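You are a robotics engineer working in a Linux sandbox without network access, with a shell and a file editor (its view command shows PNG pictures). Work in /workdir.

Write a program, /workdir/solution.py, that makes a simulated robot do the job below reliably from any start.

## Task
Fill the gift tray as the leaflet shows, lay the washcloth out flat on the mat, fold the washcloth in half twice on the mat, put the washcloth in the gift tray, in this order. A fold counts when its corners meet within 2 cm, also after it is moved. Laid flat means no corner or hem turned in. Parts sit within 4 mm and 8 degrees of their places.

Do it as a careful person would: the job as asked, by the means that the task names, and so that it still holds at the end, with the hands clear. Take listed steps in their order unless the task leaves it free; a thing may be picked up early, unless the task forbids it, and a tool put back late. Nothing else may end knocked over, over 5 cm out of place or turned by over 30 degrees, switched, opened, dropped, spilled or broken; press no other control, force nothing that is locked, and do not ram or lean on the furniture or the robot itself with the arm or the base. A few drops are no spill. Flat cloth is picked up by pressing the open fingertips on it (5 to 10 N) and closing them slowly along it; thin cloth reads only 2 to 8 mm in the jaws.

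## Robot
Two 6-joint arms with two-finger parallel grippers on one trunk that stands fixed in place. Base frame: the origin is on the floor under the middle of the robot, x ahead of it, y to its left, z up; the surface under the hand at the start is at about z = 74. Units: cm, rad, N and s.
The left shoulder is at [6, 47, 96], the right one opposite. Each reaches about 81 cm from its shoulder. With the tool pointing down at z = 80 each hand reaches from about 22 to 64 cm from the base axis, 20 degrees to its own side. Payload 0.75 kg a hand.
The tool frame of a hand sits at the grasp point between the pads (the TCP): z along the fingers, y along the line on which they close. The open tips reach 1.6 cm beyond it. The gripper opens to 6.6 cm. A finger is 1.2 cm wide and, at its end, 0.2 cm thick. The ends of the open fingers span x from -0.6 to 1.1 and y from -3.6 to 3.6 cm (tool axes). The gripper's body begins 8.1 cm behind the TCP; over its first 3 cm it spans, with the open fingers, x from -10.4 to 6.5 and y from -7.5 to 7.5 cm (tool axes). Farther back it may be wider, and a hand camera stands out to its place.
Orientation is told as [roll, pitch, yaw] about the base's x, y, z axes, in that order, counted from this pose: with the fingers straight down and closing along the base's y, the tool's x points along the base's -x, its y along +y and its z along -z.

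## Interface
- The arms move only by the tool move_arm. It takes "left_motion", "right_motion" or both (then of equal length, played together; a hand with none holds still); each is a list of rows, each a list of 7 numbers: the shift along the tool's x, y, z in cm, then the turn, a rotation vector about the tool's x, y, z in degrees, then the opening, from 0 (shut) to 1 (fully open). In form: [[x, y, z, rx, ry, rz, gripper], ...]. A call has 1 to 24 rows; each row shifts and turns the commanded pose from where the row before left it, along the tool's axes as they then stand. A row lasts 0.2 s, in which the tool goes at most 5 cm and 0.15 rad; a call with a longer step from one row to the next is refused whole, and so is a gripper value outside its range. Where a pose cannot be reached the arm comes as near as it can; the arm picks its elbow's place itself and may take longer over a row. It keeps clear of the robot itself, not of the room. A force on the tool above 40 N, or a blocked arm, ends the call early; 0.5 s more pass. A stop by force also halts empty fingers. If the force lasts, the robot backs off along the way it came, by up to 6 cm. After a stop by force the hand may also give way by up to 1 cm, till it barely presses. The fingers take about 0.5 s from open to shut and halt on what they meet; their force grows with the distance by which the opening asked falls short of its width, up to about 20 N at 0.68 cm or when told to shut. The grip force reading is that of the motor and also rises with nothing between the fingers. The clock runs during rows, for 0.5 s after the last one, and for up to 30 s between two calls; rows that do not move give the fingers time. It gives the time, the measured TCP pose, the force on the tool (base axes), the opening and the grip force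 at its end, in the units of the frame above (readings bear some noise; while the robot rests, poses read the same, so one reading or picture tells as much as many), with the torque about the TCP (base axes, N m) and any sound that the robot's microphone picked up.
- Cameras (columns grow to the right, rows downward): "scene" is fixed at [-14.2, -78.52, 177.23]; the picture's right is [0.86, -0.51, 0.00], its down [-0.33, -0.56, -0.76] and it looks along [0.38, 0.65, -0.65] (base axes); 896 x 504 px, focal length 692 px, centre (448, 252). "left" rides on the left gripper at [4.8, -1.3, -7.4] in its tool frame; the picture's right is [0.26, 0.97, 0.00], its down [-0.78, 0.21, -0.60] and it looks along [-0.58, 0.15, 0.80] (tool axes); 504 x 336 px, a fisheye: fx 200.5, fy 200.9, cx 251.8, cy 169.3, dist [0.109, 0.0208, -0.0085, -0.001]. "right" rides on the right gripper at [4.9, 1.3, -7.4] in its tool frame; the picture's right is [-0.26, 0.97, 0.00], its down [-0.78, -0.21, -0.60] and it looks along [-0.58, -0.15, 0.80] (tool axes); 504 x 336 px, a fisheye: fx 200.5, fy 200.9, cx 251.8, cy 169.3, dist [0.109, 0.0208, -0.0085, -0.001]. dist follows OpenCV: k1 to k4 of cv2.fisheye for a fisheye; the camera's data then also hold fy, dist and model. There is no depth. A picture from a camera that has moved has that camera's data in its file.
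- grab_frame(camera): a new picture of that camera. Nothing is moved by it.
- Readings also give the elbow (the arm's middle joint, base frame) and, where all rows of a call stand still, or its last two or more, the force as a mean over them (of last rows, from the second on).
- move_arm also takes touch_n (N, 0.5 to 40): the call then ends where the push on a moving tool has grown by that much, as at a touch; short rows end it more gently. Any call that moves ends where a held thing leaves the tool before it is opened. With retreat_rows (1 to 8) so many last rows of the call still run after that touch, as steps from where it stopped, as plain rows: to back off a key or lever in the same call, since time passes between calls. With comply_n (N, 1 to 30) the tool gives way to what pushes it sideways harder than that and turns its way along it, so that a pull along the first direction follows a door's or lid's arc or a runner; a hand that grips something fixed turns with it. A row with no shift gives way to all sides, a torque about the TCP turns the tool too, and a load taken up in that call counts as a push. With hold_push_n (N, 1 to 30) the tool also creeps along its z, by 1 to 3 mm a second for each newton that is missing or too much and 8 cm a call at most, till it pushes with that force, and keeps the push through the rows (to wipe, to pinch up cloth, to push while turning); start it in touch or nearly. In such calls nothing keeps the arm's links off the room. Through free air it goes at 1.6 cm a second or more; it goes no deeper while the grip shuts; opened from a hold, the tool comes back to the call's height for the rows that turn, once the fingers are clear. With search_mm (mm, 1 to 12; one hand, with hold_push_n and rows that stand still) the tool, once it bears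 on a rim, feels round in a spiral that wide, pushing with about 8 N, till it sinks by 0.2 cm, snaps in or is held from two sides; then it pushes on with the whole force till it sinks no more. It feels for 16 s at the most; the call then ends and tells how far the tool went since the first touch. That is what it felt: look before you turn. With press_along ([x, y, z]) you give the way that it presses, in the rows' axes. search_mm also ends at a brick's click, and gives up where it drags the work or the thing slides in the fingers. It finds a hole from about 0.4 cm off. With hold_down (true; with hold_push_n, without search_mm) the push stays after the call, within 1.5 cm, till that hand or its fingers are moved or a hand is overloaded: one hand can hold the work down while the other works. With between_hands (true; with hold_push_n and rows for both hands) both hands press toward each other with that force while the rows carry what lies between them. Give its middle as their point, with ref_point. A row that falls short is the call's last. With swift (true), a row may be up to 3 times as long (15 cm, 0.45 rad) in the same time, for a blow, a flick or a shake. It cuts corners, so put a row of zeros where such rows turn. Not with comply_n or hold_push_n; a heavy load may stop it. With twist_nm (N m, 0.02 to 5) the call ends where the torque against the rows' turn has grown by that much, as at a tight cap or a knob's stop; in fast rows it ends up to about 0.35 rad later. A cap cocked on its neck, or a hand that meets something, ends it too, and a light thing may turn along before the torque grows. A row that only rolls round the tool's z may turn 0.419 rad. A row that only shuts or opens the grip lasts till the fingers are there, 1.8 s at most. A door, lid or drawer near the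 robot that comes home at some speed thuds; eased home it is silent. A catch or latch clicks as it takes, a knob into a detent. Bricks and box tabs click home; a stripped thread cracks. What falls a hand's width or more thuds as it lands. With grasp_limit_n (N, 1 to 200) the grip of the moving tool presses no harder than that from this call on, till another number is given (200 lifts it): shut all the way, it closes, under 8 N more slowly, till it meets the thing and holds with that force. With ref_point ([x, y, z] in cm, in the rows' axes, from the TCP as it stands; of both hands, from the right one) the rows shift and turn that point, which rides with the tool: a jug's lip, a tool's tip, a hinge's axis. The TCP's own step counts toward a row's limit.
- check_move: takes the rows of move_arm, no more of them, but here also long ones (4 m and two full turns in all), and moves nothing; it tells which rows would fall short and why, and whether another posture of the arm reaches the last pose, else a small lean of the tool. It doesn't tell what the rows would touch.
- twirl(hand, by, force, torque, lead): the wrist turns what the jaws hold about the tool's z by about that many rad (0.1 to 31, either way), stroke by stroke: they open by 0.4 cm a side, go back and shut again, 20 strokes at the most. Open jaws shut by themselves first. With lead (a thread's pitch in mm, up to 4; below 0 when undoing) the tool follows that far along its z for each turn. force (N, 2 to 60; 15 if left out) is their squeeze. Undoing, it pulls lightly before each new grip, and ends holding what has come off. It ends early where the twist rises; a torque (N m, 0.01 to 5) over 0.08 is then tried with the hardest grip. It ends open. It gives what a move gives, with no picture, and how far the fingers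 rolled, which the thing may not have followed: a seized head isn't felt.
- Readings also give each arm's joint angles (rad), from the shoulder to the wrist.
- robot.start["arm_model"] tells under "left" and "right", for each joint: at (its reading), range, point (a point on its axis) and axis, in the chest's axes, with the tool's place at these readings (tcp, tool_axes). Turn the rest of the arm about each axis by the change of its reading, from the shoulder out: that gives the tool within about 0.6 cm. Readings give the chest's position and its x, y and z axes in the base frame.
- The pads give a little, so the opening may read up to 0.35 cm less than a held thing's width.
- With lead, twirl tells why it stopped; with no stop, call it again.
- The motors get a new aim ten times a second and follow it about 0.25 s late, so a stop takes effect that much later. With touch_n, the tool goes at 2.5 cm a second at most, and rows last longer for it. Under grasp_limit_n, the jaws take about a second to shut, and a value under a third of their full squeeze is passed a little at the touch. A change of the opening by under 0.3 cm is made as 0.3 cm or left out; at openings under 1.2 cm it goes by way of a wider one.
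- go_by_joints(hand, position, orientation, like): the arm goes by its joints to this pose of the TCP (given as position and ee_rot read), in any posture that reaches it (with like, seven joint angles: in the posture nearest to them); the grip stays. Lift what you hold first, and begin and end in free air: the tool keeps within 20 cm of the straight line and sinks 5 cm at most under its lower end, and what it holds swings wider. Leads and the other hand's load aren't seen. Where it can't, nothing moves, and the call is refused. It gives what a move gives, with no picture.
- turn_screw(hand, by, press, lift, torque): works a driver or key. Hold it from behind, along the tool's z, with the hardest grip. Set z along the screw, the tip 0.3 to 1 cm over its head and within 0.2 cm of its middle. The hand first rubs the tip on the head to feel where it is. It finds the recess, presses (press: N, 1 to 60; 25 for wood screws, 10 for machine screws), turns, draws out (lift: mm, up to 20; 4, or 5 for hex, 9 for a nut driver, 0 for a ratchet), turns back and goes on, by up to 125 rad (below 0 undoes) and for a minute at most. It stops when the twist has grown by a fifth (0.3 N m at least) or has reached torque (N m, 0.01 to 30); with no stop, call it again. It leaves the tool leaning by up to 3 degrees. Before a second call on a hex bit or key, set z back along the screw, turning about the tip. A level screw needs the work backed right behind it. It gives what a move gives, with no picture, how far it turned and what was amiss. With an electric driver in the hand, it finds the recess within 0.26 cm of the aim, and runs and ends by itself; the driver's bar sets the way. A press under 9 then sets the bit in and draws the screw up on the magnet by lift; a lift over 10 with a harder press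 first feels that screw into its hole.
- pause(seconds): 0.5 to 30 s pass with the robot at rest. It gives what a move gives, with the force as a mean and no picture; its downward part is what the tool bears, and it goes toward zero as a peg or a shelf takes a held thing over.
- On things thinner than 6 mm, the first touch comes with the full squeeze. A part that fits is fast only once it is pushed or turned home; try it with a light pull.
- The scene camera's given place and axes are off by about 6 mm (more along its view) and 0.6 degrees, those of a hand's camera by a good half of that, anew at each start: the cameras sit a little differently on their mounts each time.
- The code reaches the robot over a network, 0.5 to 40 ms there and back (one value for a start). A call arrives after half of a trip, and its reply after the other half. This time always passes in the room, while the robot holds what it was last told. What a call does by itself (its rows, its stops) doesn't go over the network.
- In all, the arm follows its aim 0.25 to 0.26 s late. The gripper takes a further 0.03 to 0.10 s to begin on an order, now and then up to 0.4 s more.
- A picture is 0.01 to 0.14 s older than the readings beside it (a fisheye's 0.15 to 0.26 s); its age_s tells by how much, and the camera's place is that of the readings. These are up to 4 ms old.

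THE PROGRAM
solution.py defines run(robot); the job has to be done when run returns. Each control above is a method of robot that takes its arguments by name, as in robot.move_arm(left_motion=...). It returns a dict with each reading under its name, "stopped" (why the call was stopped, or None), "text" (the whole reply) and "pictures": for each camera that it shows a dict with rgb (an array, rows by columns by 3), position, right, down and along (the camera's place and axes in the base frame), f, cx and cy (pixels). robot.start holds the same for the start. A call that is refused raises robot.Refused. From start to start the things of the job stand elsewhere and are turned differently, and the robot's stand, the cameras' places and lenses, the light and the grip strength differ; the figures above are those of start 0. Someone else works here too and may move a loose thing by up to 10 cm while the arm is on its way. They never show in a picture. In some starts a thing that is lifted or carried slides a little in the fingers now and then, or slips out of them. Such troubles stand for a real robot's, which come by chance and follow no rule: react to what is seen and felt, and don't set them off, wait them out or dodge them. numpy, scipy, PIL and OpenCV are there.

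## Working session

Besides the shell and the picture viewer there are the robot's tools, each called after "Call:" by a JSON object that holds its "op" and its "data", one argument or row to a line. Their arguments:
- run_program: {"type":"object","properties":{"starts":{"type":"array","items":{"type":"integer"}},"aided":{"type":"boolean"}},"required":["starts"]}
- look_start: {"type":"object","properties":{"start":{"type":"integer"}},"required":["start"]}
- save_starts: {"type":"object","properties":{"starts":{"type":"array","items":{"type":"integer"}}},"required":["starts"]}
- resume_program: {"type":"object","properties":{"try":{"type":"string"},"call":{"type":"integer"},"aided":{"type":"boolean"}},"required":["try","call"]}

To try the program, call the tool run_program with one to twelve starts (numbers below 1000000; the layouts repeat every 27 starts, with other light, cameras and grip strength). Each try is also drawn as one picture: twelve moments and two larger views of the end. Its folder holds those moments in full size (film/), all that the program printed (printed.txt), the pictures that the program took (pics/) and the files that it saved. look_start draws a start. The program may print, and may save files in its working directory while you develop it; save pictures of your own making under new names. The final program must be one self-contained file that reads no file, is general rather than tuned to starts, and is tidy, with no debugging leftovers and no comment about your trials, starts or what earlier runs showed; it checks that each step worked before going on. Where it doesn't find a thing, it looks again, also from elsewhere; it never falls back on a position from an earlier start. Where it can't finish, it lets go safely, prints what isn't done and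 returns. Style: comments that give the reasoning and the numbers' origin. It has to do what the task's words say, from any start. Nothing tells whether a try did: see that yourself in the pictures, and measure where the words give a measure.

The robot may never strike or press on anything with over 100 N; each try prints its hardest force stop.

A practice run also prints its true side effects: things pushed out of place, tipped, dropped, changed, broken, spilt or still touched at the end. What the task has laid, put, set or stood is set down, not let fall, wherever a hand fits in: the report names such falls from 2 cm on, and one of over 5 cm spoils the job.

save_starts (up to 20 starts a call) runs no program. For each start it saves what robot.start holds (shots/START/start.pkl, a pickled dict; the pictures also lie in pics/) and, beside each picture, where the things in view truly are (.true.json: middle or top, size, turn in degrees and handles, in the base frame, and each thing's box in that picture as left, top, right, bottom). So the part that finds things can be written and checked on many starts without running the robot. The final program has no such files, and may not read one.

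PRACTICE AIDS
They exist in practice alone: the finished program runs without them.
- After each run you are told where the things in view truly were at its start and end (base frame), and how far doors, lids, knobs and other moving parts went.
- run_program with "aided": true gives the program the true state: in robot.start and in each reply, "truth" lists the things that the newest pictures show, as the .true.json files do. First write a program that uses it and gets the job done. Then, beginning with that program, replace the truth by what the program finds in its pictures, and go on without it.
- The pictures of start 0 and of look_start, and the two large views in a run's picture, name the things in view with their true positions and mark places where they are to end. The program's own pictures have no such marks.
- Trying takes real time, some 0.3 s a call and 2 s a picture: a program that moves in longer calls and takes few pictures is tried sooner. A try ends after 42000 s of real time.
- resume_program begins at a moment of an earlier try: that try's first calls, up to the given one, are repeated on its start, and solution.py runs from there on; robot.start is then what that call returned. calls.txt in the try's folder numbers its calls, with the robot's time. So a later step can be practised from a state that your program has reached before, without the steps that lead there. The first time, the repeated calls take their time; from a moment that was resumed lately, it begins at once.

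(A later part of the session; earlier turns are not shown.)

```bash
cd /workdir; cat src/g_outline.py src/h_spread.py
```

```text
# ---------------------------------------------------------------------------
# The cloth as seen from above
# ---------------------------------------------------------------------------

CLOTH_SIDE = 29.7   # measured on the flat cloth
CELL = 0.2          # the size of a pixel on the table, seen from 40 cm


def cloth_hull(views, area):
    """Points that all pictures show as cloth: the room that it may take."""
    layers = []
    for z in TABLE + np.array([0.5, 2.0, 3.5, 5.0]):
        grid = level_grid(*area, 1.0, z)
        seen, cloth = (sum(view.at(image(view), grid) for view in views) for image in
                       (lambda view: view.clear, lambda view: view.mask("cloth")))
        layers.append(grid[(seen > 1.5) & (cloth > 0.7 * seen)])
    return np.vstack(layers)


class Tip:
    """A convex corner of the outline: its number on the outline, its place, the
    direction in which it points and its angles (degrees) at 2.5 and 6 cm from it."""

    def __init__(self, index, point, outward, angles):
        self.index, self.point, self.outward, self.angles = index, point, outward, angles
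        # A true corner of the cloth is square at both distances.
        self.squareness = np.exp(-np.sum(((np.array(angles) - 90) / (28, 35)) ** 2))


class Outline:
    """The largest patch of a level plane that no picture shows as anything but cloth.
    A part that stands up hides ground from one side only, so two sides give its footprint."""

    def __init__(self, views, area, z=MAT_TOP + 0.25, cell=CELL):
        grid = level_grid(*area, cell, z)
        shown = np.array([view.at(view.clear, grid) > 0.99 for view in views])
        cloth = np.where(shown, [view.at(view.mask("cloth"), grid) for view in views], 1.0).min(0)
        seen = shown.any(0)
        patch = cv2.morphologyEx(np.uint8((cloth > 0.5) & seen), cv2.MORPH_CLOSE, disc(2))
        patch = cv2.morphologyEx(patch, cv2.MORPH_OPEN, disc(1))
        contours = cv2.findContours(patch, cv2.RETR_EXTERNAL, cv2.CHAIN_APPROX_NONE)[0]
        contour = max(contours, key=cv2.contourArea, default=np.zeros((1, 1, 2), np.int32))
        self.area = cv2.contourArea(contour) * cell ** 2
        columns, rows = contour[:, 0].T
        # Evenly spaced points, anticlockwise, and whether the pictures show what lies beyond each.
        points = gaussian_filter1d(grid[rows, columns], 1.2, axis=0, mode="wrap")
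        lengths = np.cumsum(norm(points - np.roll(points, 1, axis=0)))
        marks = np.arange(0, lengths[-1] + 1e-9, CELL)
        self.points = np.array([np.interp(marks, lengths, axis) for axis in points.T]).T
        open_view = cv2.erode(np.uint8(seen), disc(2), borderValue=0)
        self.real = np.interp(marks, lengths, open_view[rows, columns]) > 0.99
        self.middle = self.points.mean(0)

    def angles(self, distance):
        """The inner angle at each point, between the points so far before and after it."""
        before, after = (np.roll(self.points, int(way * distance / CELL), axis=0) - self.points for way in (1, -1))
        return np.degrees(np.arctan2(np.cross(after, before)[:, 2], (before * after).sum(1))) % 360, unit(unit(before) + unit(after))

    def tips(self):
        (near, inward), (far, _) = self.angles(2.5), self.angles(6.0)
        span = int(2.5 / CELL)
        sharpest = minimum_filter1d(near, 2 * span + 1, mode="wrap")
        whole = minimum_filter1d(self.real, 2 * span + 1, mode="wrap")
        return [Tip(k, self.points[k], -inward[k], (near[k], far[k]))
                for k in np.flatnonzero((near == sharpest) & (near < 140) & whole)]

    def hems(self, step):
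        """Points at even steps along the outline, as tips that are not square at all."""
        along = unit(np.roll(self.points, -8, axis=0) - np.roll(self.points, 8, axis=0))
        return [Tip(k, self.points[k], np.cross(along[k], UP), (180, 180))
                for k in range(0, len(self.points), int(step / CELL)) if self.real[k]]

    def bulge(self, first, second):
        """How far the outline stands out, and in, from the straight line between two of
        its points, going anticlockwise from the first."""
        part = np.roll(self.points, -first, axis=0)[:(second - first) % len(self.points) + 1]
        beside = np.cross(part - part[0], unit(part[-1] - part[0]))[:, 2]
        return beside.max(), -beside.min()

    def chord(self, outward, length):
        """The middle of the foremost line across a corner that is so long, and how far
        behind the corner's tip it lies: half its length, if the corner is square and single."""
        aside = np.cross(UP, outward)
        points = self.points[np.argsort(-self.points @ outward)]
        low, high = np.minimum.accumulate(points @ aside), np.maximum.accumulate(points @ aside)
        k = np.argmax(high - low >= length)
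        return points[k] + ((low[k] + high[k]) / 2 - points[k] @ aside) * aside, (points[0] - points[k]) @ outward

    def box(self):
        """The corners of the four-sided figure whose sides fit the outline, anticlockwise,
        and the farthest that the outline strays from it."""
        corners = cv2.boxPoints(cv2.minAreaRect(np.float32(self.points[:, :2]))).astype(float)
        corners = corners[np.argsort([bearing(corner - corners.mean(0)) for corner in corners])]
        points = self.points[:, :2]
        for _ in range(3):
            along = unit(np.roll(corners, -1, axis=0) - corners)
            normals = np.c_[along[:, 1], -along[:, 0]]
            beside = points @ normals.T - (corners * normals).sum(1)
            lines = []
            for side in range(4):
                own = points[(beside.argmax(1) == side) & self.real]
                own = own if len(own) > 5 else corners[[side, (side + 1) % 4]]
                dx, dy, x, y = cv2.fitLine(np.float32(own), cv2.DIST_HUBER, 0.3, 0.01, 0.01).ravel()
                lines.append(np.cross([x, y, 1.0], [x + dx, y + dy, 1.0]))
            crossings = np.cross(np.roll(lines, 1, axis=0), lines)
            corners = crossings[:, :2] / np.where(np.abs(crossings[:, 2:]) < 1e-6, 1e-6, crossings[:, 2:])
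        stray = max(np.abs(beside.max(1)).max(), cdist(corners, points).min(1).max() - 0.4)
        return np.c_[corners, np.full(4, self.points[0, 2])], stray


# ---------------------------------------------------------------------------
# Laying the cloth out flat
# ---------------------------------------------------------------------------

CLOTH_LAYER = 0.25   # one layer, as the jaws read it
HOVER = 11.0         # from this height the camera sees 4 cm round the fingertips' aim
PRESS = 0.8          # the arm gives by 1 cm to 8 N, so an aim this deep presses with 6 N
PINCH = 4.0          # the opening before a pinch; it takes up about half as much cloth


def tips_of(M):
    return apply(M, TIPS)


def level(v):
    return np.asarray(v) * (1, 1, 0)


class Pinch:
    """A way to pinch a tip: the hand's yaw and pose, how far inside the tip it aims,
    and how many layers lie there."""

    def __init__(self, tip, yaw, inset, layers, tool, cost):
        self.tip, self.yaw, self.inset, self.layers, self.tool, self.cost = tip, yaw, inset, layers, tool, cost


class Spreader(Packer):
    """Cloth that hangs from two points has true corners lowest, and they come to lie
    free when it is laid down trailing. Hung from two neighbouring corners it is a flat
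    sheet. So it is laid again and again, from the two tips that look most like these."""

    def cloth_centre(self):
        """Where the flat cloth is to lie: wholly on the mat, which leaves 4.1 cm each way, and
        else between the arms and so far ahead that the plate lets the hands at its near hem."""
        x, y = self.mat[:2, 3]
        return np.array([np.clip(43.2, x - 2.8, x + 3.3), np.clip(0, y - 2.6, y + 2.6), MAT_TOP])

    def clear_of_things(self, M, opening):
        """Inside the tray, whose place is known to 1 mm, the fingers may come nearer to things."""
        margin = 0.25 if self.in_tray(tips_of(M)) else 0.8
        return not self.clashes(M, hand_solids(opening, margin), self.obstacles())

    def in_tray(self, points):
        """Whether points lie in the tray's free part, or at most over its walls."""
        return (np.abs(apply(inv(self.things[TRAY].pose), points) - CLOTH_PLACE)[..., :2] < TRAY.size[0] / 2).all()

    def hands_meet(self, tools):
        """Whether the hands come within 2 cm, along the line between them, if one or both go to new poses."""
        left, right = (tools.get(arm, arm.tool) for arm in self.arms)
        across = unit(level((left - right)[:3, 3]))
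        return (apply(left, HAND_CORNERS) @ across).min() - (apply(right, HAND_CORNERS) @ across).max() < 2

    def go(self, paths, speed=25.0, **options):
        if not self.move_both(paths, speed, **options):
            raise Lost("a hand was stopped on its way")

    # ---- looking

    def see_cloth(self):
        """Pictures of the cloth's last place, from more sides till all its outline is seen."""
        centre, views = np.r_[self.cloth_at[:2], MAT_TOP], []
        arms = [arm for arm in self.arms if arm.side * centre[1] > -22]
        for arm in self.arms:
            self.rise(arm)
            if arm not in arms:
                self.make_way(arm, pose(centre))
        for turn, ahead in ((90, 0), (0, -10), (0, 9)):
            poses = {arm: arm.viewing(centre + (ahead, 8 * arm.side * (len(arms) - 1), 0), 38, -arm.side * turn, 15, 7)
                     for arm in arms}
            poses = {arm: M for arm, M in poses.items() if M is not None}
            if poses:
                self.go({arm: [M] for arm, M in poses.items()}, openings={arm: FULL_OPEN for arm in poses})
                views += [self.look(arm) for arm in poses]
                outline = Outline(views, ((14, centre[1] - 32), (72, centre[1] + 32)))
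                if len(views) > 1 and outline.real.all():
                    break
        return outline if views else None

    def find_cloth(self):
        """The cloth's outline. If it isn't where it was left, the whole table is searched."""
        for turn in (0, 60, None):
            outline = self.see_cloth()
            # Even heaped or folded twice it covers some 200 square cm.
            if outline and outline.area > 100 and outline.real.mean() > 0.8:
                self.cloth_at = outline.middle
                return outline
            if turn is not None:
                self.cloth_at = Outline(self.survey(turn), self.area()).middle
        raise Trouble("the washcloth was not found")

    def on_mat(self, points):
        """Whether points lie on the mat, as nearly as the pictures can tell that."""
        return np.abs(apply(inv(self.mat), points)[:, :2]).max() < MAT_HALF + 0.4

    def lies_flat(self, outline):
        """A corner that is turned in strays from the square, and a hem shortens two sides."""
        corners, stray = outline.box()
        sides = norm(corners - np.roll(corners, 1, axis=0))
        say("flat?", sides, round(stray, 2), round(outline.area), corners[:, :2].ravel())
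        return outline.real.mean() > 0.9 and stray < 0.9 and np.abs(sides - CLOTH_SIDE).max() < 1.2

    # ---- pinching

    def pinch_pose(self, arm, point, yaw, opening=PINCH):
        """The most upright pose with the fingertips on a point, or None. Both have to
        touch, so the hand may lean only about the line along which they close."""
        for tilt in sorted(range(-42, 43, 6), key=abs):
            M = Grip(point + UP * 0.6 * abs(np.sin(np.radians(tilt))), yaw + 90, 0, opening, tilt).tool
            if arm.can(M, raised(M, -PRESS), self.above(arm, M)) and self.clear_of_things(raised(M, 0.4), opening):
                # The wrist needs some roll left for the moves that follow.
                return M if abs(arm.solve(M)[5]) < 2.75 else None
        return None

    @staticmethod
    def above(arm, M):
        return arm.leaning(backed(M, HOVER))

    def ground(self, point, layers=0):
        """The place under a point on the mat, the table or the tray's floor, or on cloth that lies there."""
        floor = TABLE + TRAY_FLOOR if self.in_tray(point) else self.floor(point)
        return np.r_[point[:2], floor + layers * CLOTH_LAYER]

    def pinches(self, arm, tip, layers=1):
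        """The ways in which a hand can pinch a tip, best first. Closing along the tip's
        direction, one finger stays outside and the other draws the tip up between them.
        Closing across it, both have to stand on the cloth. After a miss they aim farther in.
        Of several layers they take the top one alone, if both stand well inside its edges."""
        found = []
        for turn in range(-180, 180, 30):
            across = abs(np.sin(np.radians(turn)))
            yaw, inset = bearing(tip.outward) + 90 + turn, 0.5 + 1.6 * across ** 2 + min(self.misses, 2)
            inset = inset if layers == 1 else 4.5 + across
            M = self.pinch_pose(arm, self.ground(tip.point - inset * tip.outward, layers), yaw)
            if M is not None:
                yaw = arm.azimuth(tip.point) + wrap(yaw - arm.azimuth(tip.point))
                found.append(Pinch(tip, yaw, inset, layers, M, 0.5 * across ** 2 + lean_of(M) / 120))
        return sorted(found, key=lambda pinch: pinch.cost)

    def press_and_close(self, targets, depth=PRESS):
        """Presses open fingertips on the cloth and shuts them; returns where they came down."""
        self.go({arm: [backed(M, 1.6)] for arm, M in targets.items()}, 15)
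        self.go({arm: [backed(M, 0.9)] for arm, M in targets.items()}, 5)
        self.go({arm: [raised(M, -depth)] for arm, M in targets.items()}, 4, free=False)
        places = {arm: tips_of(arm.tool) for arm in targets}
        forces = [arm.force.copy() for arm in targets]
        self.grip(list(targets), 0)
        say("pinch", *[f"{arm.name} off {places[arm] - tips_of(M)} F {f} w {arm.width} lean {lean_of(M):.0f}" for (arm, M), f in zip(targets.items(), forces)])
        return places

    def take_tip(self, arm, pinch):
        """From above a tip: sees where it now is, and pinches it."""
        before = pinch.tip
        outline = Outline([self.look(arm)], (before.point[:2] - 11, before.point[:2] + 11))
        # The other hand's pinch draws the cloth along by up to 4 cm. A mere hem is the last choice.
        found = [(norm(tip.point - before.point) + extra, tip) for extra, tips in ((0, outline.tips()), (3.5, outline.hems(0.6)))
                 for tip in tips if tip.outward @ before.outward > 0.5]
        distance, tip = min(found, key=lambda pair: pair[0], default=(np.inf, None))
        if distance > 5.5:
            raise Lost("the cloth's tip is no longer where it was")
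        say("tip moved", (tip.point - before.point)[:2], np.round(tip.angles))
        M = self.pinch_pose(arm, self.ground(tip.point - pinch.inset * tip.outward, pinch.layers), pinch.yaw)
        if M is None:
            options = [option for option in self.pinches(arm, tip, pinch.layers) if not self.hands_meet({arm: option.tool})]
            if not options:
                raise Lost("the cloth's tip is out of reach")
            M, pinch.yaw = options[0].tool, options[0].yaw
            self.go({arm: [self.above(arm, M)]})
        self.press_and_close({arm: M})
        if arm.width < CLOTH_LAYER / 2:
            self.misses += 1
            raise Lost(f"the {arm.name} hand missed the cloth")
        return tips_of(M)

    # ---- carrying

    @staticmethod
    def carrying(arm, point, yaw):
        """The most upright pose with the fingertips at a point, or as near as the plate allows."""
        M = arm.reaching(point, yaw, 0, TIPS)
        while arm.meets_plate(shifted(M, -0.5 * AHEAD)):
            M = shifted(M, 0.5 * AHEAD)
        return M

    def lay_paths(self, holds, end, way, length, drag):
        """Paths that lay down cloth which hangs so long, with the hands ending round a point.
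        `holds` gives each hand's offset and yaw. The hands advance by `drag` more than they sink,
        most of it while the lowest hem lands, so that it is swept back and not turned under."""
        steps = ((-length - drag, length + 2.5), (2.5 - length - drag / 3, length - 2.5), (-3, 3.2), (0, 1.0))
        return {arm: [self.carrying(arm, end + offset + along * way + height * UP, yaw) for along, height in steps]
                for arm, (offset, yaw) in holds.items()}

    def feasible(self, paths):
        return all(arm.can(*path) and all(self.clear_of_things(M, 3.0) for M in path[-2:]) for arm, path in paths.items())

    def release(self, arms, way=np.zeros(3), opening=3.0):
        """Opens the jaws and draws them off the way that the pinched part should fall."""
        self.grip(arms, opening)
        paths = {arm: [arm.leaning(shifted(arm.tool, way + height * UP), TIPS) for height in (2.5, 11)] for arm in arms}
        for arm, path in paths.items():
            if not arm.can(*path):
                path[:] = [backed(arm.tool, distance) for distance in (2.5, 11)]
        self.move_both(paths, 12)

    def put_down(self):
        """After a mishap, lowers whatever cloth the hands hold to the mat before they let go."""
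        arms, centre, paths = [arm for arm in self.arms if arm.opening == 0], self.cloth_centre()[:2], {}
        for arm in arms:
            point = tips_of(arm.tool)
            path = [self.carrying(arm, (*np.clip(point[:2], centre - (8, 14), centre + (8, 14)), z), -arm.side * 45)
                    for z in (point[2], MAT_TOP + 3)]
            if self.busy(arm) and point[2] > MAT_TOP + 5 and arm.can(*path):
                paths[arm] = path
        if paths:
            self.move_both(paths, 12)
        if arms:
            self.cloth_at = np.mean([tips_of(arm.tool) for arm in arms], axis=0)
            self.release(arms)

    # ---- laying it out with one hand

    def lane(self, arm):
        """Paths for trailing the cloth from one corner, 40 cm long, across free ground
        where both hands can reach it and as near to its place on the mat as that allows."""
        points, choices = self.obstacles()[::5, :2], []
        goal = self.cloth_centre()
        for x, y, turn in itertools.product((38, 41), np.arange(-12, 13, 3), (15, 30, 45)):
            way = heading(-arm.side * (90 + turn))
            end = np.array([x, y, MAT_TOP]) + 19 * way
            # The cloth is narrow at the hand, and 12 cm to either side farther back.
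            room = min(cdist([(end - back * way)[:2]], points).min() - width for back, width in ((0, 4), (15, 11), (27, 12), (39, 5)))
            choices.append((abs(y - goal[1] / 2) + turn / 10 + 3 * max(0.0, -room) + max(0.0, 31 - end[0]), len(choices), end, way))
        for _, _, end, way in sorted(choices):
            paths = self.lay_paths({arm: (0, -arm.side * 45)}, end, way, 37.5, 2)
            if self.feasible(paths):
                return paths, end, way
        raise Trouble("there is no room to lay the washcloth down")

    def lay_from_one(self, arm, pinch):
        paths, end, way = self.lane(arm)
        self.make_way(self.other(arm), pose((0, -arm.side * 30, 0)))
        self.go({arm: [self.above(arm, pinch.tool)]}, openings={arm: PINCH})
        point = self.take_tip(arm, pinch)
        # Straight up at first, so that the cloth is not dragged over its neighbours.
        heights = (3, 24, 41) if self.in_tray(point) else (3, 24)
        self.go({arm: [self.carrying(arm, point + UP * height, pinch.yaw) for height in heights]}, 15)
        self.cloth_at, self.held = end - 19 * way, [end]
        self.go(paths, 16)
        self.release([arm], way)

    # ---- laying it out with both hands

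    def pair_score(self, outline, first, second):
        """How much two tips look like neighbouring corners that have not just been tried."""
        distance = norm(first.point - second.point)
        crooked = min(sum(outline.bulge(a.index, b.index)) for a, b in ((first, second), (second, first)))
        hem = np.exp(-((distance - 29) / 3) ** 2 - (crooked / 3.5) ** 2)
        tried = sum(any(norm(tip.point - point) < 6 for point in self.held) for tip in (first, second))
        return (first.squareness + second.squareness + hem - 0.08 * max(0.0, 25 - distance, distance - 31)
                - (0, 0.15, 1.5)[tried])

    def best_pair(self, outline, tips, options):
        """Pinches for both hands, or None. The tips are to end side by side, and a hand that
        turns against that swing would leave a twist in the cloth."""
        best, chosen = 0.0, None
        pairs = [(self.pair_score(outline, left, right), left, right) for left, right in itertools.permutations(tips, 2)
                 if 19 < norm(left.point - right.point) < 38 and (left.point - right.point)[1] > -6]
        for score, left, right in sorted(pairs, key=lambda pair: -pair[0]):
            swing = wrap(90 - bearing(left.point - right.point))
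            if score <= best:
                break
            for pinches in itertools.product(options(self.left, left), options(self.right, right)):
                twists = sum(abs(pinch.yaw + swing + 90 * arm.side) > 90 for arm, pinch in zip(self.arms, pinches))
                value = score - sum(pinch.cost for pinch in pinches) / 2 - 0.25 * twists - abs(swing) / 400
                if value > best and not self.hands_meet({arm: pinch.tool for arm, pinch in zip(self.arms, pinches)}):
                    best, chosen = value, pinches
        say("pair", round(best, 2), *[f"{p.tip.point[:2]} sq {p.tip.squareness:.2f} cost {p.cost:.2f}" for p in chosen or ()])
        return chosen

    def abreast(self, middle, span, swing=0.0, yaws=None):
        """Both hands side by side round a point, their line turned by so many degrees."""
        return {arm: [self.carrying(arm, middle + arm.side * span / 2 * heading(90 + swing),
                                    yaws[arm] if yaws else -45 * arm.side)] for arm in self.arms}

    def span(self):
        return norm(tips_of(self.left.tool) - tips_of(self.right.tool))

    def stretch(self, middle, span):
        """Draws the hands apart till they fall short by 0.8 cm, which takes 3 N."""
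        while span < 33 and self.span() > span - 0.8:
            span = max(span + 2.0, 23.0)
            self.go(self.abreast(middle, span), 8, free=False)
            say("stretch", round(span, 1), round(self.span(), 2), self.left.force, self.right.force, self.left.width, self.right.width)
        return self.span() - 0.2

    def lay_from_two(self, pinches):
        pinches, points = dict(zip(self.arms, pinches)), {}
        self.go({arm: [self.above(arm, pinch.tool)] for arm, pinch in pinches.items()}, openings={arm: PINCH for arm in pinches})
        self.held = [pinch.tip.point for pinch in pinches.values()]
        # The tip that is harder to reach comes first, before it is drawn farther away.
        for arm, pinch in sorted(pinches.items(), key=lambda item: -lean_of(item[1].tool)):
            points[arm] = self.take_tip(arm, pinch)
            # A little slack lets the other pinch draw the cloth its way.
            slack = 1.2 * unit(pinches[self.other(arm)].tip.point - points[arm])
            self.go({arm: [self.carrying(arm, points[arm] + slack + 3 * UP, pinch.yaw)]}, 10)
        line = level(points[self.left] - points[self.right])
        centre, span, swing = self.cloth_centre(), norm(line) - 1.2, wrap(bearing(line) - 90)
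        start, top = sum(points.values()) / 2, centre + (-18, 0, 34)
        halfway = self.abreast((start + top) / 2 + 4 * UP, span, swing / 2,
                               {arm: (pinch.yaw - 45 * arm.side) / 2 for arm, pinch in pinches.items()})
        self.go({arm: halfway[arm] + path for arm, path in self.abreast(top, min(span, 33)).items()}, 16)
        span = self.stretch(top, min(span, 33))
        way = AHEAD
        holds = {arm: (arm.side * span / 2 * heading(90), -45 * arm.side) for arm in self.arms}
        # The pinches have taken up 1 cm of the cloth at true corners, and up to 2.4 cm elsewhere.
        length, end = CLOTH_SIDE - 2.4, centre + (CLOTH_SIDE / 2 - 1) * way
        self.cloth_at, self.held = centre, [end + offset + 2 * way for offset, _ in holds.values()]
        self.go(self.lay_paths(holds, end, way, length, 5), 14, free=False)
        self.release(self.arms, way)

    def lay_again(self, outline, tips, afresh=False, layers=1):
        """Lays the cloth down anew: from two of some tips if it can, or else from one.
        `afresh` asks for one that is no corner, since cloth that hangs from there opens."""
        known = {}

        def options(arm, tip):
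            if (arm, tip.index) not in known:
                known[arm, tip.index] = self.pinches(arm, tip, layers)
            return known[arm, tip.index]

        pair = None if afresh else self.best_pair(outline, tips, options)
        if pair:
            return self.lay_from_two(pair)
        tips = tips + outline.hems(8)
        for tip in sorted(tips, key=lambda tip: self.chance.uniform(0, 0.3 + self.misses) + tip.squareness * (1 if afresh else -1)):
            for arm in sorted(self.arms, key=lambda arm: -arm.side * tip.point[1]):
                if options(arm, tip):
                    say("one hand", arm.name, tip.point[:2], round(tip.squareness, 2))
                    return self.lay_from_one(arm, options(arm, tip)[0])
        raise Trouble("the washcloth lies out of reach")
```

```bash
cd /workdir; cat src/h_layers.py src/i_fold.py
```

```text
# ---------------------------------------------------------------------------
# How the corners of the folded cloth lie on one another
# ---------------------------------------------------------------------------

NEAR_END, FAR_END, ON_MAT, IN_TRAY = range(4)   # both ends of the strip, then the packet in two places
# The layers of a fold lie 0.55 cm apart, so the second fold leaves the inner one pi * 0.55 =
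# 1.75 cm too long. A slant of the first fold moves a part of that to the strip's other end.
# For that the upper layer stands out by this much at the near end, and short at the far one.
SURPLUS, SKEW = 1.75, np.array([0.7, -0.65])
FACING = np.array([heading(angle)[:2] for angle in (12, 34, 56, 78)])


class Corner:
    """An open corner of the folded cloth: the point of the floor where its outermost
    edges cross, and the two directions that they face."""

    def __init__(self, stage, point, first, second):
        self.stage, self.point, self.first, self.second = stage, point, first, second
        self.axes = np.c_[first, second, UP]

    def at(self, *offset):
        return self.point + self.axes @ offset

    def edge(self, view):
        """The points of a picture's outline round the corner, in its axes; None if they are hidden."""
        outline = Outline([view], (self.point[:2] - 11, self.point[:2] + 11), self.point[2], 0.08)
        spots = ((outline.points - self.point) @ self.axes)[:, :2]
        own = norm(spots - spots[spots.sum(1).argmax()]) < 3
        return spots[own] if outline.area > 20 and outline.real[own].all() else None

    def follow(self, view):
        """Moves the point to where a picture from above shows it; returns that sight."""
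        spots = self.edge(view)
        if spots is None or norm(spots.max(0)) > 5:
            raise Lost("the washcloth is no longer where it was")
        self.point = self.at(*spots.max(0), 0)
        return (view.eye - self.point) @ self.axes, ((spots - spots.max(0)) @ FACING.T).max(0)

    def sight(self, view):
        """The camera's place, and how far out it sees the cloth reach in some directions."""
        spots = self.edge(view)
        return None if spots is None else ((view.eye - self.point) @ self.axes, (spots @ FACING.T).max(0))


class Layers:
    """The layers of plain cloth cannot be told apart in a picture, but its outline is seen to
    1 mm, and a slanted view shifts high corners against low ones. So many guesses are drawn from
    the way that folds scatter, and each wanders till it fits the outlines that have been seen."""

    def __init__(self, chance):
        self.chance, self.sights = chance, {}
        self.luck = chance.normal(size=(200, 32))

    @staticmethod
    def corners(luck):
        """For each stage the corners of all guesses, from the lowest layer up, in a Corner's axes."""
        wild = np.sinh(0.5 * luck) / 0.5   # big slips are less rare than a bell curve has them
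        # The means and spreads are measured ones, in cm. The first fold is off at each end
        # across the strip (skew) and along it (slide), partly at both ends alike.
        skew = SKEW + 0.3 * (wild[:, :1] + wild[:, 1:3])
        slide = 0.3 * (skew[:, :1] - skew[:, 1:]) + (0.35, 0.05) + 0.18 * (wild[:, 3:4] + wild[:, 4:6])
        near, far = np.c_[-slide[:, 0], skew[:, 0]], np.c_[slide[:, 1], skew[:, 1]]
        # The second fold lays the near pair of corners on the far pair.
        upper = near + (SURPLUS, -0.25) + (0.27, 0.22) * wild[:, 6:8]
        lower = far + (0.0, 0.12) + (0.08, 0.18) * wild[:, 8:10]
        packet = np.stack([-lower, lower, upper, -upper], 1) / 2
        packet[:, 2:] += (0.0, -0.3) + (0.4, 0.27) * wild[:, None, 10:12]
        # Carrying shears the layers a little, and the lowest ones are held least well.
        carried = packet + np.outer((-0.5, -0.15, 0.1, 0.5), (0, 1))
        carried += ((0.3, 0.5), (0.3, 0.4), (0.2, 0.2), (0.2, 0.2)) * wild[:, 12:20].reshape(-1, 4, 2)
        places = np.hstack([np.stack([0 * near, near, 0 * far, far], 1), packet, carried])
        # Corners float above the floor: by so much, give or take so much.
        usual, spread = np.array([(0.35, 0.2), (1.05, 0.5)] * 2 + [(0.3, 0.12), (0.8, 0.25), (1.7, 0.4), (2.55, 0.4)] * 2).T
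        stages = np.split(np.dstack([places, np.maximum(0.2, usual + spread * wild[:, 20:])]), (2, 4, 8), axis=1)
        return [stage - stage.max(1, keepdims=True) * (1, 1, 0) for stage in stages]

    @staticmethod
    def misses(corners, sight):
        """How much farther than the guesses a picture shows the cloth to reach."""
        eye, reach = sight
        shadows = eye[:2] + (corners - eye)[..., :2] * eye[2] / (eye[2] - corners[..., 2:])
        return reach - (shadows @ FACING.T).max(1)

    def misfit(self, luck):
        """Minus the log of each guess's likelihood. A shift of all corners together is free."""
        total, stages = 0.0, self.corners(luck)
        for stage, sights in self.sights.items():
            misses = np.stack([self.misses(stages[stage], sight) for sight in sights], 1)
            misses -= misses.mean(1, keepdims=True) @ FACING @ np.linalg.pinv(FACING)
            total = total + 4 * np.log1p((misses ** 2).mean(2) / 0.16 ** 2).sum(1)
        return total

    def sift(self):
        """Metropolis steps that keep the bell curve of the luck, at first with a lenient misfit."""
        misfit, shape = self.misfit(self.luck), self.luck.shape
        for leniency in np.maximum(np.geomspace(8, 0.125, 900), 1):
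            share = self.chance.uniform(size=shape) ** 2 * (self.chance.uniform(size=shape) < 0.12)
            luck = np.sqrt(1 - share ** 2) * self.luck + share * self.chance.normal(size=shape)
            new = self.misfit(luck)
            better = new - misfit < leniency * self.chance.exponential(size=len(luck))
            self.luck[better], misfit[better] = luck[better], new[better]

    def middle(self, corner, view):
        """The point of the floor under the mean of a corner's layers, by a new picture from above."""
        corners = self.corners(self.luck)[corner.stage]
        shift = np.linalg.pinv(FACING) @ self.misses(corners, corner.follow(view)).mean(0)
        return corner.at(*corners.mean((0, 1))[:2] + shift, 0)

    def odds(self):
        """The share of the guesses in which all corners meet within 2 cm, at every stage."""
        places = [corners[..., :2] for corners in self.corners(self.luck)]
        return np.all([norm(stage[:, None] - stage[:, :, None]).max((1, 2)) < 2 for stage in places], axis=0).mean()


# ---------------------------------------------------------------------------
# Folding the cloth
# ---------------------------------------------------------------------------

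# A scoop has one fingertip on the mat, so far outside a hem, and the other one on the cloth.
SCOOP_GAP = 1.17
# For the near hem and for the strip's end: the opening before the scoop, its distance from
# the corner, and how far beyond the fingertips the edge comes to lie when it is let go.
HEM_OPENING, HEM_INSET, HEM_UNROLL = 3.4, 2.5, 1.8
END_OPENING, END_INSET, END_UNROLL = 4.6, 7.2, 3.4


class Folder(Spreader):
    """Both hands make the first fold, which leaves a strip across the mat, open toward
    the robot. One hand makes the second: it lays the strip's near end on its far one."""

    def __init__(self, robot):
        super().__init__(robot)
        self.cloth_at, self.held, self.misses = None, [], 0
        self.chance = np.random.default_rng(0)
        self.layers, self.open_corners = None, []

    def spread(self):
        """Returns the corners of the cloth, once it lies flat on the mat."""
        best, stalled = 0.0, 0
        for _ in range(30):
            outline = self.find_cloth()
            corners = outline.box()[0]
            if self.lies_flat(outline) and self.on_mat(corners) and self.ready_to_fold(corners):
                return corners
            best, stalled = (outline.area, 0) if outline.area > best + 30 else (best, stalled + 1)
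            try:
                # A fold that four lays have not opened runs through the pinched tips.
                self.lay_again(outline, outline.tips(), stalled > 3 and best < 0.88 * CLOTH_SIDE ** 2)
                self.misses = 0
                if stalled > 3:
                    best, stalled = 0.0, 0
            except MISHAPS as reason:
                say("LOST", reason)
                self.put_down()
        raise Trouble("the washcloth could not be laid out flat")

    def folding_arm(self):
        """The hand that makes the second fold, from its own side."""
        return self.nearest(self.mat[:3, 3])

    # ---- scooping up a hem

    @staticmethod
    def scooping(arm, point, inward, tilt, yaw=None):
        """A pose whose jaws close along a direction, with the fingers tilted that way."""
        if yaw is None:
            yaw = arm.azimuth(point) + wrap(bearing(inward) + 90 - arm.azimuth(point), 180)
        return arm.leaning(arm.hand(point, yaw, tilt, bearing(inward), TIPS), TIPS)

    @staticmethod
    def bearing_down(arm, M, opening):
        """A pose lowered till the lower fingertip presses on the mat with about 10 N. Against
        a table the arm gives 1 cm to 22 N at 45 cm from its shoulder, and to 10 N at 58 cm."""
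        lowest = apply(M, [[x, side * opening / 2, TIP] for x in (-0.1, 0.9) for side in (1, -1)])[:, 2].min()
        depth = np.clip(0.45 * (norm((M[:3, 3] - arm.shoulder)[:2]) / 45) ** 3, 0.35, 0.9)
        return raised(M, MAT_TOP - depth - lowest)

    def scoop(self, targets, inward, opening, layers):
        """Presses one fingertip on the cloth and the other on the mat outside its hem, and shuts them."""
        for height, speed in ((3.0, 15), (2.0, 5)):
            self.go({arm: [raised(M, height)] for arm, M in targets.items()}, speed)
        self.go({arm: [self.bearing_down(arm, M, opening)] for arm, M in targets.items()}, 4, free=False)
        self.stage("pressed")
        self.grip(list(targets), 0)
        self.go({arm: [arm.leaning(shifted(M, inward + 4.5 * UP), TIPS)] for arm, M in targets.items()}, 8)
        self.stage("lifted")
        if min(arm.width for arm in targets) < (layers - 0.5) * CLOTH_LAYER:
            raise Lost("a hand missed the washcloth's hem")

    # ---- the first fold

    def hem_corners(self, points):
        """Corners at the ends of a hem that faces the robot, for the left and the right hand."""
        aside = unit(level(points[0] - points[1]))
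        return {arm: Corner(None, self.ground(point), np.cross(UP, aside), arm.side * aside) for arm, point in zip(self.arms, points)}

    def near_corners(self, corners):
        return self.hem_corners([corners[np.argmax(corners @ (-1, arm.side, 0))] for arm in self.arms])

    def hem_scoops(self, corners):
        return {arm: self.scooping(arm, corner.at(SCOOP_GAP - HEM_OPENING / 2, -HEM_INSET, 0), -corner.first, 5)
                for arm, corner in corners.items()}

    def ready_to_fold(self, corners):
        scoops = self.hem_scoops(self.near_corners(corners))
        return not self.hands_meet(scoops) and all(arm.can(shifted(M, -0.4 * AHEAD - UP)) for arm, M in scoops.items())

    def over_hem(self, corners, span, back, height):
        """Poses for bringing the held hem down on the one that lies, counted from where the hands
        let go. The cloth gives back a fifth of the skew, and a skewed fold also slides sideways."""
        arm = self.folding_arm()
        tops = self.hem_corners([corner.at(1.25 * SKEW[int(side is not arm)], 0, 0) - 0.7 * corners[arm].second
                                 for side, corner in corners.items()])
        middle = sum(corner.at(-HEM_UNROLL, 0, 0) for corner in tops.values()) / 2
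        return {side: [self.scooping(side, middle + corner.axes @ (-back, span / 2, height), -corner.first, 0)]
                for side, corner in tops.items()}

    def fold_once(self, corners):
        """Takes the near hem, lets the cloth hang, lays half of it down again away from the robot,
        and brings the held hem back onto the other one, which now lies nearest."""
        corners = self.near_corners(corners)
        self.go({arm: [self.scooping(arm, corner.at(-1, -HEM_INSET, 12), -corner.first, 0)] for arm, corner in corners.items()},
                openings={arm: HEM_OPENING for arm in self.arms})
        for arm, corner in corners.items():
            corner.follow(self.look(arm))
        self.hem_stage("hem", corners)
        span = norm(corners[self.left].point - corners[self.right].point) - 2 * HEM_INSET - 0.2
        self.scoop(self.hem_scoops(corners), AHEAD, HEM_OPENING, 1)
        # The strip is to lie near the folding hand, but clear of the plate, and so far
        # inside the mat that the hanging hem does not catch on the mat's edge.
        x, y = self.mat[:2, 3]
        hem = np.array([max(28.4, x - 16.2), np.clip(6.5 * self.folding_arm().side, y - 2, y + 2), MAT_TOP])
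        # The lower hem lands 3.7 cm nearer than it would if it were drawn taut.
        length = CLOTH_SIDE + SCOOP_GAP - HEM_OPENING
        holds = {arm: (arm.side * span / 2 * heading(90), -90 * arm.side) for arm in self.arms}
        paths = self.lay_paths(holds, hem + (length + 3.7) * AHEAD, AHEAD, length, 5)
        self.cloth_at, self.held = hem + CLOTH_SIDE / 4 * AHEAD, []
        self.go({arm: path[:1] for arm, path in paths.items()}, 14)
        self.go({arm: [path[1], self.carrying(arm, hem + holds[arm][0] + (length - 7.8, 0, 11), holds[arm][1])]
                 for arm, path in paths.items()}, 14)
        corners = self.hem_corners([hem + side * CLOTH_SIDE / 2 * heading(90) for side in (1, -1)])
        self.go(self.over_hem(corners, span, 5.5, 9), 9)
        for arm, corner in corners.items():
            corner.follow(self.look(arm))
            # The hem's upper edge lies 0.3 cm above the mat, and is seen at a slant.
            corner.point = corner.point + 0.3 * level(arm.view.eye - corner.point) / (arm.view.eye - corner.point)[2]
        self.hem_stage("hlook", corners)
        corners = self.hem_corners([corner.point for corner in corners.values()])
        self.go(self.over_hem(corners, span, 1.4, 5.4), 9)
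        self.go(self.over_hem(corners, span, 0, 1.6), 5)
        self.release(self.arms, corners[self.left].first, 3.5)
        self.hem_stage("hreleased")

    def hem_stage(self, *a, **k):
        pass

    # ---- seeing how the corners lie

    def in_sight(self, eye, points):
        """For each of some points, whether none of the known things hides it."""
        frames = [(inv(thing.pose), part.solid) for thing in self.known() for part in thing.shape.parts]
        return np.all([entry(apply(M, eye), apply(M, points) - apply(M, eye), solid) > 1 for M, solid in frames], axis=0)

    def eyeing(self, arm, eye, corner):
        """A pose with the camera at a place and a corner in free view, or None. Corners
        float by up to 3.5 cm, and the hand stays above that."""
        around = np.array([corner.at(*offset) for offset in itertools.product((-3.5, 1), (-3.5, 1), (0, 3))])
        lens, found = arm.mount()[:3, 3], []
        leans = itertools.product((15, 30, 45), (bearing(corner.point - eye), arm.azimuth(eye)))
        for (tilt, lean), yaw in itertools.product([(0, 0), *leans], range(0, 360, 20)):
            M = arm.hand(eye, yaw, tilt, lean, lens)
            if apply(M, HAND_CORNERS)[:, 2].min() > corner.point[2] + 4.5:
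                view = arm.view.moved_to(M)
                if view.at(view.clear, around).min() > 0.99:
                    # The lens is sharpest in the middle, and turning the wrist takes time.
                    turn = norm(rotvec(M[:3, :3].T @ arm.tool[:3, :3]))
                    found.append((norm(view.project(corner.point) - view.centre) / 100 + tilt / 60 + turn / 2, len(found), M))
        return next((M for _, _, M in sorted(found) if arm.can(M) and self.clear_of_things(raised(M, -1), FULL_OPEN)), None)

    def glance(self, arms, corner, offset):
        """A picture of a corner from an offset, by the first hand that can take it, or None.
        The eye comes nearer, and then looks more steeply, where the reach or the tray is in its way."""
        edges = [corner.at(*point, 0.3) for point in ((0, 0), (-2.5, 0), (0, -2.5))]
        for slant, arm, scale in itertools.product(((1, 1), (1, 0.5), (0.5, 1), (0.5, 0.5)), arms, (1, 0.7)):
            eye = corner.at(*scale * np.r_[slant, 1] * offset)
            M = self.eyeing(arm, eye, corner) if not any(offset[:2]) or self.in_sight(eye, edges).all() else None
            if M is not None:
                self.travel(arm, M, FULL_OPEN)
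                return self.look(arm)
        return None

    def inspect(self, corner, offsets):
        """Looks at a corner from above and then from low down, for the guesses to be fitted to."""
        arms = sorted(self.arms, key=lambda arm: -arm.side * corner.point[1])
        view = self.glance(arms, corner, (0, 0, 18))
        if view is None:
            raise Lost("the washcloth's corners are out of sight")
        sights = [corner.follow(view)]
        views = [self.glance(arms, corner, (*offset, 14)) for offset in offsets]
        self.layers.sights[corner.stage] = sights + list(filter(None, map(corner.sight, filter(None, views))))

    def measure(self, stages, way, out, length):
        """Finds the folded cloth, checks its size and notes its open corners, which are
        to face `out`, and along `way` or, at the strip's near end, against it."""
        outline = self.find_cloth()
        corners = outline.box()[0]
        sides = corners - np.roll(corners, 1, axis=0)
        R = spin(np.average([wrap(bearing(side) - bearing(way), 90) for side in sides], weights=norm(sides)))
        way, out = R @ way, R @ out
        self.open_corners = []
        for stage in stages:
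            first = -way if stage == NEAR_END else way
            self.open_corners.append(Corner(stage, self.ground(corners[np.argmax(corners @ (first + out))]), first, out))
        size = np.ptp(outline.points @ np.c_[way, out], axis=0)
        say("size", size, round(outline.area), bearing(way).round())
        # The corners' spread of up to 2 cm adds to a side, and the bulge of a fold takes 1 cm off.
        if np.abs(size - (length + 0.7, CLOTH_SIDE / 2 + 0.7)).max() > 2.3 or outline.area < 0.8 * size.prod():
            raise Lost("the washcloth is not folded in half")
        return outline

    def judge(self, least):
        self.layers.sift()
        say("odds", self.layers.odds())
        if self.layers.odds() < least:
            raise Lost("the washcloth's corners do not meet")

    def check_strip(self, least):
        self.layers = Layers(self.chance)
        self.measure((FAR_END, NEAR_END), -self.folding_arm().side * heading(90), -AHEAD, CLOTH_SIDE)
        for corner in self.open_corners:
            self.inspect(corner, ((0, -16), (0, 14)))
        self.judge(least)

    def check_packet(self, stage, way, out, least):
        """Seen from inside, the top corner stands out most; from outside, the bottom one."""
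        outline = self.measure((stage,), way, out, CLOTH_SIDE / 2)
        if not (self.in_tray(outline.points) if stage == IN_TRAY else self.on_mat(outline.points)):
            raise Lost("the washcloth does not lie in its place")
        self.inspect(*self.open_corners, [(offset, offset) for offset in (-11, -20, 8, 17)])
        self.judge(least)

    # ---- the second fold

    def fold_again(self):
        """Scoops up both layers at the strip's near end, with the outer finger on the mat, and
        lays them on the far end. All is measured from the middle between a corner's layers."""
        arm, (far, near) = self.folding_arm(), self.open_corners
        other, way, out = self.other(arm), far.first, far.second
        self.rise(arm)
        self.go({arm: [self.scooping(arm, near.at(-2, -2, 12), way, 0)], other: [other.viewing(far.point, 30, -other.side * 60, 12, 5)]},
                openings={arm: END_OPENING, other: FULL_OPEN})
        start = self.layers.middle(near, self.look(arm))
        self.stage("before", start=start, d=way, h=-out)
        # At a tilt of 11 degrees the inner fingertip stands 0.9 cm high, as the two layers do.
        grip = start + (END_OPENING / 2 - SCOOP_GAP) * way - END_INSET * out
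        self.scoop({arm: self.scooping(arm, grip, way, 11)}, way, END_OPENING, 2)
        # The pinch has drawn the strip along by about 2 cm.
        far.point = far.at(-2, 0, 0)
        goal = self.layers.middle(far, self.look(other))
        self.stage("goal", goal=goal)
        self.make_way(other, pose(goal))
        end = goal - END_UNROLL * way - (END_INSET - 0.1) * out
        # The arc stays inside the circle that the taut half would sweep, so nothing is dragged.
        arc = [self.scooping(arm, end - back * way + height * UP, -way, 0)
               for back, height in ((16.8, 7.5), (11.3, 10), (4.8, 9), (1.4, 5.7), (0, 2.6))]
        self.go({arm: arc[:-1]}, 9)
        self.go({arm: arc[-1:]}, 5)
        self.stage("down")
        self.cloth_at, self.open_corners = far.at(-7.5, -7.5, 0), [far]
        self.release([arm], way, 3.5)
        self.stage("released")
        return way, out

    def unfold(self):
        """Lays the folded cloth out anew, by its top layer at the open corners."""
        corners, self.open_corners, self.held = self.open_corners, [], []
        outline = self.find_cloth()
        tips = [tip for tip in outline.tips() if any(norm(tip.point - corner.point) < 5 for corner in corners)]
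        if tips and outline.area < 0.65 * CLOTH_SIDE ** 2:
            self.lay_again(outline, tips, layers=4 // len(corners))

    def stage(self, *a, **k):
        pass
```

```bash
cd /workdir; cat dev/t_g6.py | cut -c1-330; python3 dev/t_g6.py 029 | cut -c1-260
```

```text
"""Fold errors with vision: what was seen against the truth."""
import sys; sys.path.insert(0,'/workdir/dev')
from rd import *
def f(v): return '('+','.join(f'{x:5.2f}' for x in v)+')'
def gap(C): return cdist(C[:,:2],C[:,:2]).max()
for run in runs(*[a for a in sys.argv[1:] if a[0]!='-']):
    log=rd(run); S={}
    for n,k,r in log:
        if n!='note' or k['tag']!='state': continue
        nm=k['name']; S[nm]=k
        if nm=='lifted' and 'hem' in S and 'hl' not in S: S['hl']=k
        if nm=='hem': S.pop('hl',None)
        if nm=='hreleased':
            o=k['order']; C=k['C'][o]; way=unit(level(C[1]-C[0])); out=np.cross(way,UP); out*=-np.sign(out[0]); A=np.c_[way,out,UP]
            h=S['hlook']; e=[(h['seen'][i]-h['C'][o][i])@A for i in(0,1)]; h0=S['hem']; e0=[(h0['seen'][i]-h0['C'][o][j])@A for i,j in((0,3),(1,2))]
            print(run[-3:],f"t{k['time']:.0f} F1 hem err",f(e0[0][:2]),f(e0[1][:2]),'w',S['hl']['ws'],'look err',f(e[0][:2]),f(e[1][:2]),'x',C[:2,0].round(1),'a',f(((C[3]-C[0])@A)[:2]),'b',f(((C[2]-C[1])@A)[:2]),'h',f(C[:,2]-74.2))
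        if nm=='released':
            b=S['before']; o=b['order']; way,out=b['d'],-b['h']; A=np.c_[way,out,UP]; C=b['C'][o]; a=(C[3]-C[0])@A; bb=(C[2]-C[1])@A
            es=(b['start']-(C[0]+C[3])/2)@A; g=S['goal']; eg=(g['goal']-g['C'][o][1:3].mean(0))@A
            C=k['C'][o]; P=(C-np.r_[(C[1,:2]+C[2,:2])/2,74.2])@A; lower=P[2]-P[1]; upper=P[3]-P[0]; mid=(P[3]+P[0])/2
            mv=(C[1:3].mean(0)-g['C'][o][1:3].mean(0))@A; tp=((C[0]+C[3])/2-S['down']['tip'])@A; pr=(S['pressed']['tip']-(b['C'][o][0]+b['C'][o][3])/2)@A
            print('       F2 start err',f(es[:2]),'goal err',f(eg[:2]),'pinch',f(pr[:2]),f"w{S['lifted']['w']:.2f} l{S['down']['lean']}",'far moved',f(mv[:2]),'top-tip',f(tp[:2]),'mid',f(mid[:2]),'up',f(upper[:2]),f'{gap(C):.2f}')
409 t648 F1 hem err (-0.07, 0.18) ( 0.03, 0.28) w [0.26, 0.22] look err (-0.01, 0.18) ( 0.21, 0.22) x [33.6 32.6] a ( 0.84, 1.27) b ( 0.51, 0.18) h ( 0.30, 0.30, 0.90, 1.60)
       F2 start err ( 0.13, 0.13) goal err ( 0.10,-0.03) pinch ( 1.09,-7.05) w0.52 l6 far moved (-0.00, 0.10) top-tip ( 1.56, 7.68) mid (-2.05, 0.39) up ( 1.20, 1.00) 2.91
409 t991 F1 hem err (-0.05, 0.16) ( 0.08, 0.26) w [0.26, 0.22] look err ( 0.10, 0.23) ( 0.28, 0.28) x [34.5 33.1] a ( 1.63, 0.62) b ( 0.39,-0.22) h ( 0.30, 0.30, 1.10, 2.50)
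       F2 start err (-0.48,-0.21) goal err ( 0.14,-0.29) pinch ( 0.71,-7.52) w0.55 l5 far moved (-0.05, 0.00) top-tip ( 2.14, 7.54) mid (-1.19, 0.24) up ( 0.64, 1.28) 1.73
412 t963 F1 hem err (-0.11, 0.17) (-0.02, 0.06) w [0.25, 0.25] look err (-0.23, 0.19) (-0.00, 0.29) x [27.4 28.4] a ( 0.67, 0.92) b ( 0.72,-0.58) h ( 0.30, 0.70, 0.70, 1.20)
       F2 start err ( 0.12,-0.05) goal err ( 0.10,-0.09) pinch ( 0.91,-7.94) w0.90 l1 far moved ( 0.00, 0.00) top-tip ( 2.74, 7.87) mid (-0.84, 0.65) up ( 0.65, 0.84) 1.62
414 t476 F1 hem err (-0.04, 0.17) ( 0.07, 0.17) w [0.27, 0.27] look err (-0.03, 0.43) ( 0.29, 0.02) x [32.8 30.8] a ( 1.42, 3.52) b ( 0.09, 1.40) h ( 0.30, 0.30, 1.20, 1.10)
       F2 start err ( 0.48, 1.17) goal err (-0.05, 0.52) pinch ( 1.64,-6.15) w0.68 l0 far moved ( 0.15,-0.10) top-tip ( 4.03, 6.02) mid ( 0.18,-0.75) up ( 1.28, 3.67) 3.89
414 t1037 F1 hem err (-0.16, 0.21) ( 0.20,-0.01) w [0.27, 0.27] look err (-0.03, 0.43) ( 0.29, 0.06) x [30.6 28.4] a ( 1.22, 1.72) b ( 0.46,-0.53) h ( 0.30, 0.30, 1.20, 1.20)
       F2 start err ( 0.17, 0.37) goal err ( 0.03,-0.24) pinch ( 1.26,-6.90) w0.80 l0 far moved ( 0.05, 0.05) top-tip ( 3.54, 6.89) mid ( 0.04,-0.65) up ( 1.03, 1.48) 1.80
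414 t1249 F1 hem err (-0.08, 0.21) ( 0.07, 0.19) w [0.27, 0.27] look err (-0.39, 0.18) ( 0.41, 0.40) x [26.8 28.4] a ( 1.03, 1.26) b ( 0.71,-0.16) h ( 0.30, 0.30, 1.50, 0.90)
       F2 start err ( 0.03, 0.09) goal err ( 0.08,-0.45) pinch ( 1.25,-6.94) w0.65 l0 far moved (-0.00, 0.05) top-tip ( 4.00, 6.33) mid ( 0.41,-1.37) up ( 1.15, 0.69) 1.80
417 t608 F1 hem err ( 0.03, 0.08) ( 0.16, 0.14) w [0.24, 0.24] look err (-0.20, 0.18) (-0.22, 0.22) x [31.6 33. ] a ( 0.49, 0.51) b ( 0.21,-0.49) h ( 0.30, 0.30, 1.20, 1.60)
       F2 start err ( 0.17,-0.20) goal err (-0.31,-0.08) pinch ( 1.28,-7.51) w0.66 l1 far moved ( 0.00, 0.00) top-tip ( 3.12, 7.57) mid (-0.76, 0.33) up ( 0.99, 0.43) 1.46
420 t512 F1 hem err (-0.15, 0.20) ( 0.02, 0.13) w [0.26, 0.26] look err (-0.45, 0.08) (-0.04, 0.16) x [26.9 28.1] a ( 0.38, 0.51) b ( 0.52,-0.68) h ( 0.50, 0.30, 1.20, 1.50)
       F2 start err ( 0.01,-0.38) goal err (-0.04,-0.03) pinch ( 1.24,-7.70) w0.59 l10 far moved ( 0.50,-0.02) top-tip ( 3.35, 7.57) mid (-0.67, 0.31) up ( 1.49, 0.29) 1.71
420 t1002 F1 hem err (-0.28, 0.21) ( 0.26, 0.17) w [0.26, 0.26] look err (-0.21, 0.12) ( 0.18, 0.26) x [28.4 28.2] a ( 0.71, 0.49) b ( 0.59,-0.61) h ( 0.30, 0.30, 0.80, 1.90)
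       F2 start err ( 0.05,-0.17) goal err ( 0.16,-0.22) pinch ( 1.38,-7.29) w0.70 l10 far moved ( 0.10, 0.05) top-tip ( 3.93, 6.91) mid ( 0.65,-0.60) up ( 1.30, 0.20) 1.79
422 t598 F1 hem err (-0.12, 0.16) ( 0.31, 0.14) w [0.23, 0.27] look err (-0.37, 0.02) ( 0.11, 0.34) x [28.6 30.5] a ( 0.32, 1.13) b ( 0.10, 0.01) h ( 0.40, 0.40, 1.10, 1.30)
       F2 start err ( 0.22, 0.22) goal err (-0.08,-0.25) pinch ( 1.20,-6.77) w0.57 l16 far moved ( 0.36,-0.07) top-tip ( 4.18, 6.48) mid ( 0.30,-0.98) up ( 1.52, 0.85) 1.75
422 t1060 F1 hem err ( 0.04, 0.28) ( 0.21, 0.15) w [0.23, 0.25] look err (-0.26, 0.04) ( 0.04, 0.28) x [26.9 28.1] a ( 0.36, 0.82) b ( 0.42,-0.48) h ( 0.30, 0.30, 1.50, 1.00)
       F2 start err ( 0.28, 0.16) goal err ( 0.08,-0.07) pinch ( 1.39,-6.63) w0.57 l11 far moved (-0.00, 0.05) top-tip ( 4.66, 5.98) mid ( 1.28,-1.07) up ( 1.16, 0.58) 2.28
423 t1080 F1 hem err (-0.59,-0.10) ( 0.02, 0.24) w [0.27, 0.27] look err (-0.18, 3.00) ( 0.22, 2.14) x [32.5 31. ] a ( 0.89, 3.76) b ( 0.72, 0.46) h ( 0.30, 0.50, 2.00, 1.40)
       F2 start err (-0.08, 1.39) goal err (-0.47, 1.35) pinch ( 1.04,-5.77) w0.61 l11 far moved ( 0.10, 0.00) top-tip (-0.88, 2.84) mid (-5.12,-2.85) up ( 7.11, 9.37) 12.11
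425 t999 F1 hem err (-0.29, 0.19) ( 0.06, 0.10) w [0.28, 0.71] look err ( 0.13, 2.42) ( 0.28, 2.47) x [31.6 29.8] a ( 1.25, 3.93) b ( 0.77, 1.05) h ( 0.30, 0.30, 1.80, 2.40)
       F2 start err ( 0.07, 1.13) goal err (-0.36, 1.43) pinch ( 1.29,-6.11) w0.62 l7 far moved ( 0.80,-0.40) top-tip (-1.76, 2.15) mid (-6.94,-3.37) up ( 3.97,11.81) 13.65
431 t506 F1 hem err (-0.06, 0.25) (-0.14, 0.10) w [0.26, 0.26] look err (-0.05, 0.30) ( 0.50, 0.02) x [31.5 28.7] a ( 2.43, 2.49) b ( 0.89,-0.18) h ( 0.30, 0.30, 1.60, 0.90)
       F2 start err ( 0.16, 0.27) goal err ( 0.14,-0.24) pinch ( 1.22,-6.90) w0.65 l4 far moved ( 0.05, 0.10) top-tip ( 3.88, 6.18) mid ( 0.56,-1.17) up ( 0.17, 1.99) 2.33
431 t885 F1 hem err (-0.13, 0.26) (-0.11, 0.05) w [0.24, 0.24] look err (-0.06, 0.17) ( 0.04, 0.13) x [28.5 28.7] a ( 0.59, 0.51) b ( 0.91,-0.99) h ( 0.60, 0.30, 1.20, 1.80)
       F2 start err ( 0.14,-0.17) goal err (-0.14,-0.00) pinch ( 1.31,-7.27) w0.55 l4 far moved ( 0.15, 0.06) top-tip ( 3.69, 7.08) mid ( 0.06,-0.40) up ( 1.18, 0.44) 1.35
431 t1150 F1 hem err (-0.03, 0.34) (-0.07, 0.07) w [0.24, 0.26] look err (-0.42,-0.02) ( 0.09, 0.45) x [29.  30.6] a ( 0.46, 0.63) b (-0.50,-0.03) h ( 0.50, 0.30, 1.90, 1.80)
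       F2 start err ( 0.25,-0.05) goal err ( 0.09,-0.46) pinch ( 1.51,-7.29) w0.62 l8 far moved ( 0.20, 0.01) top-tip ( 3.80, 6.99) mid ( 0.32,-0.88) up ( 1.28, 0.30) 1.32
```

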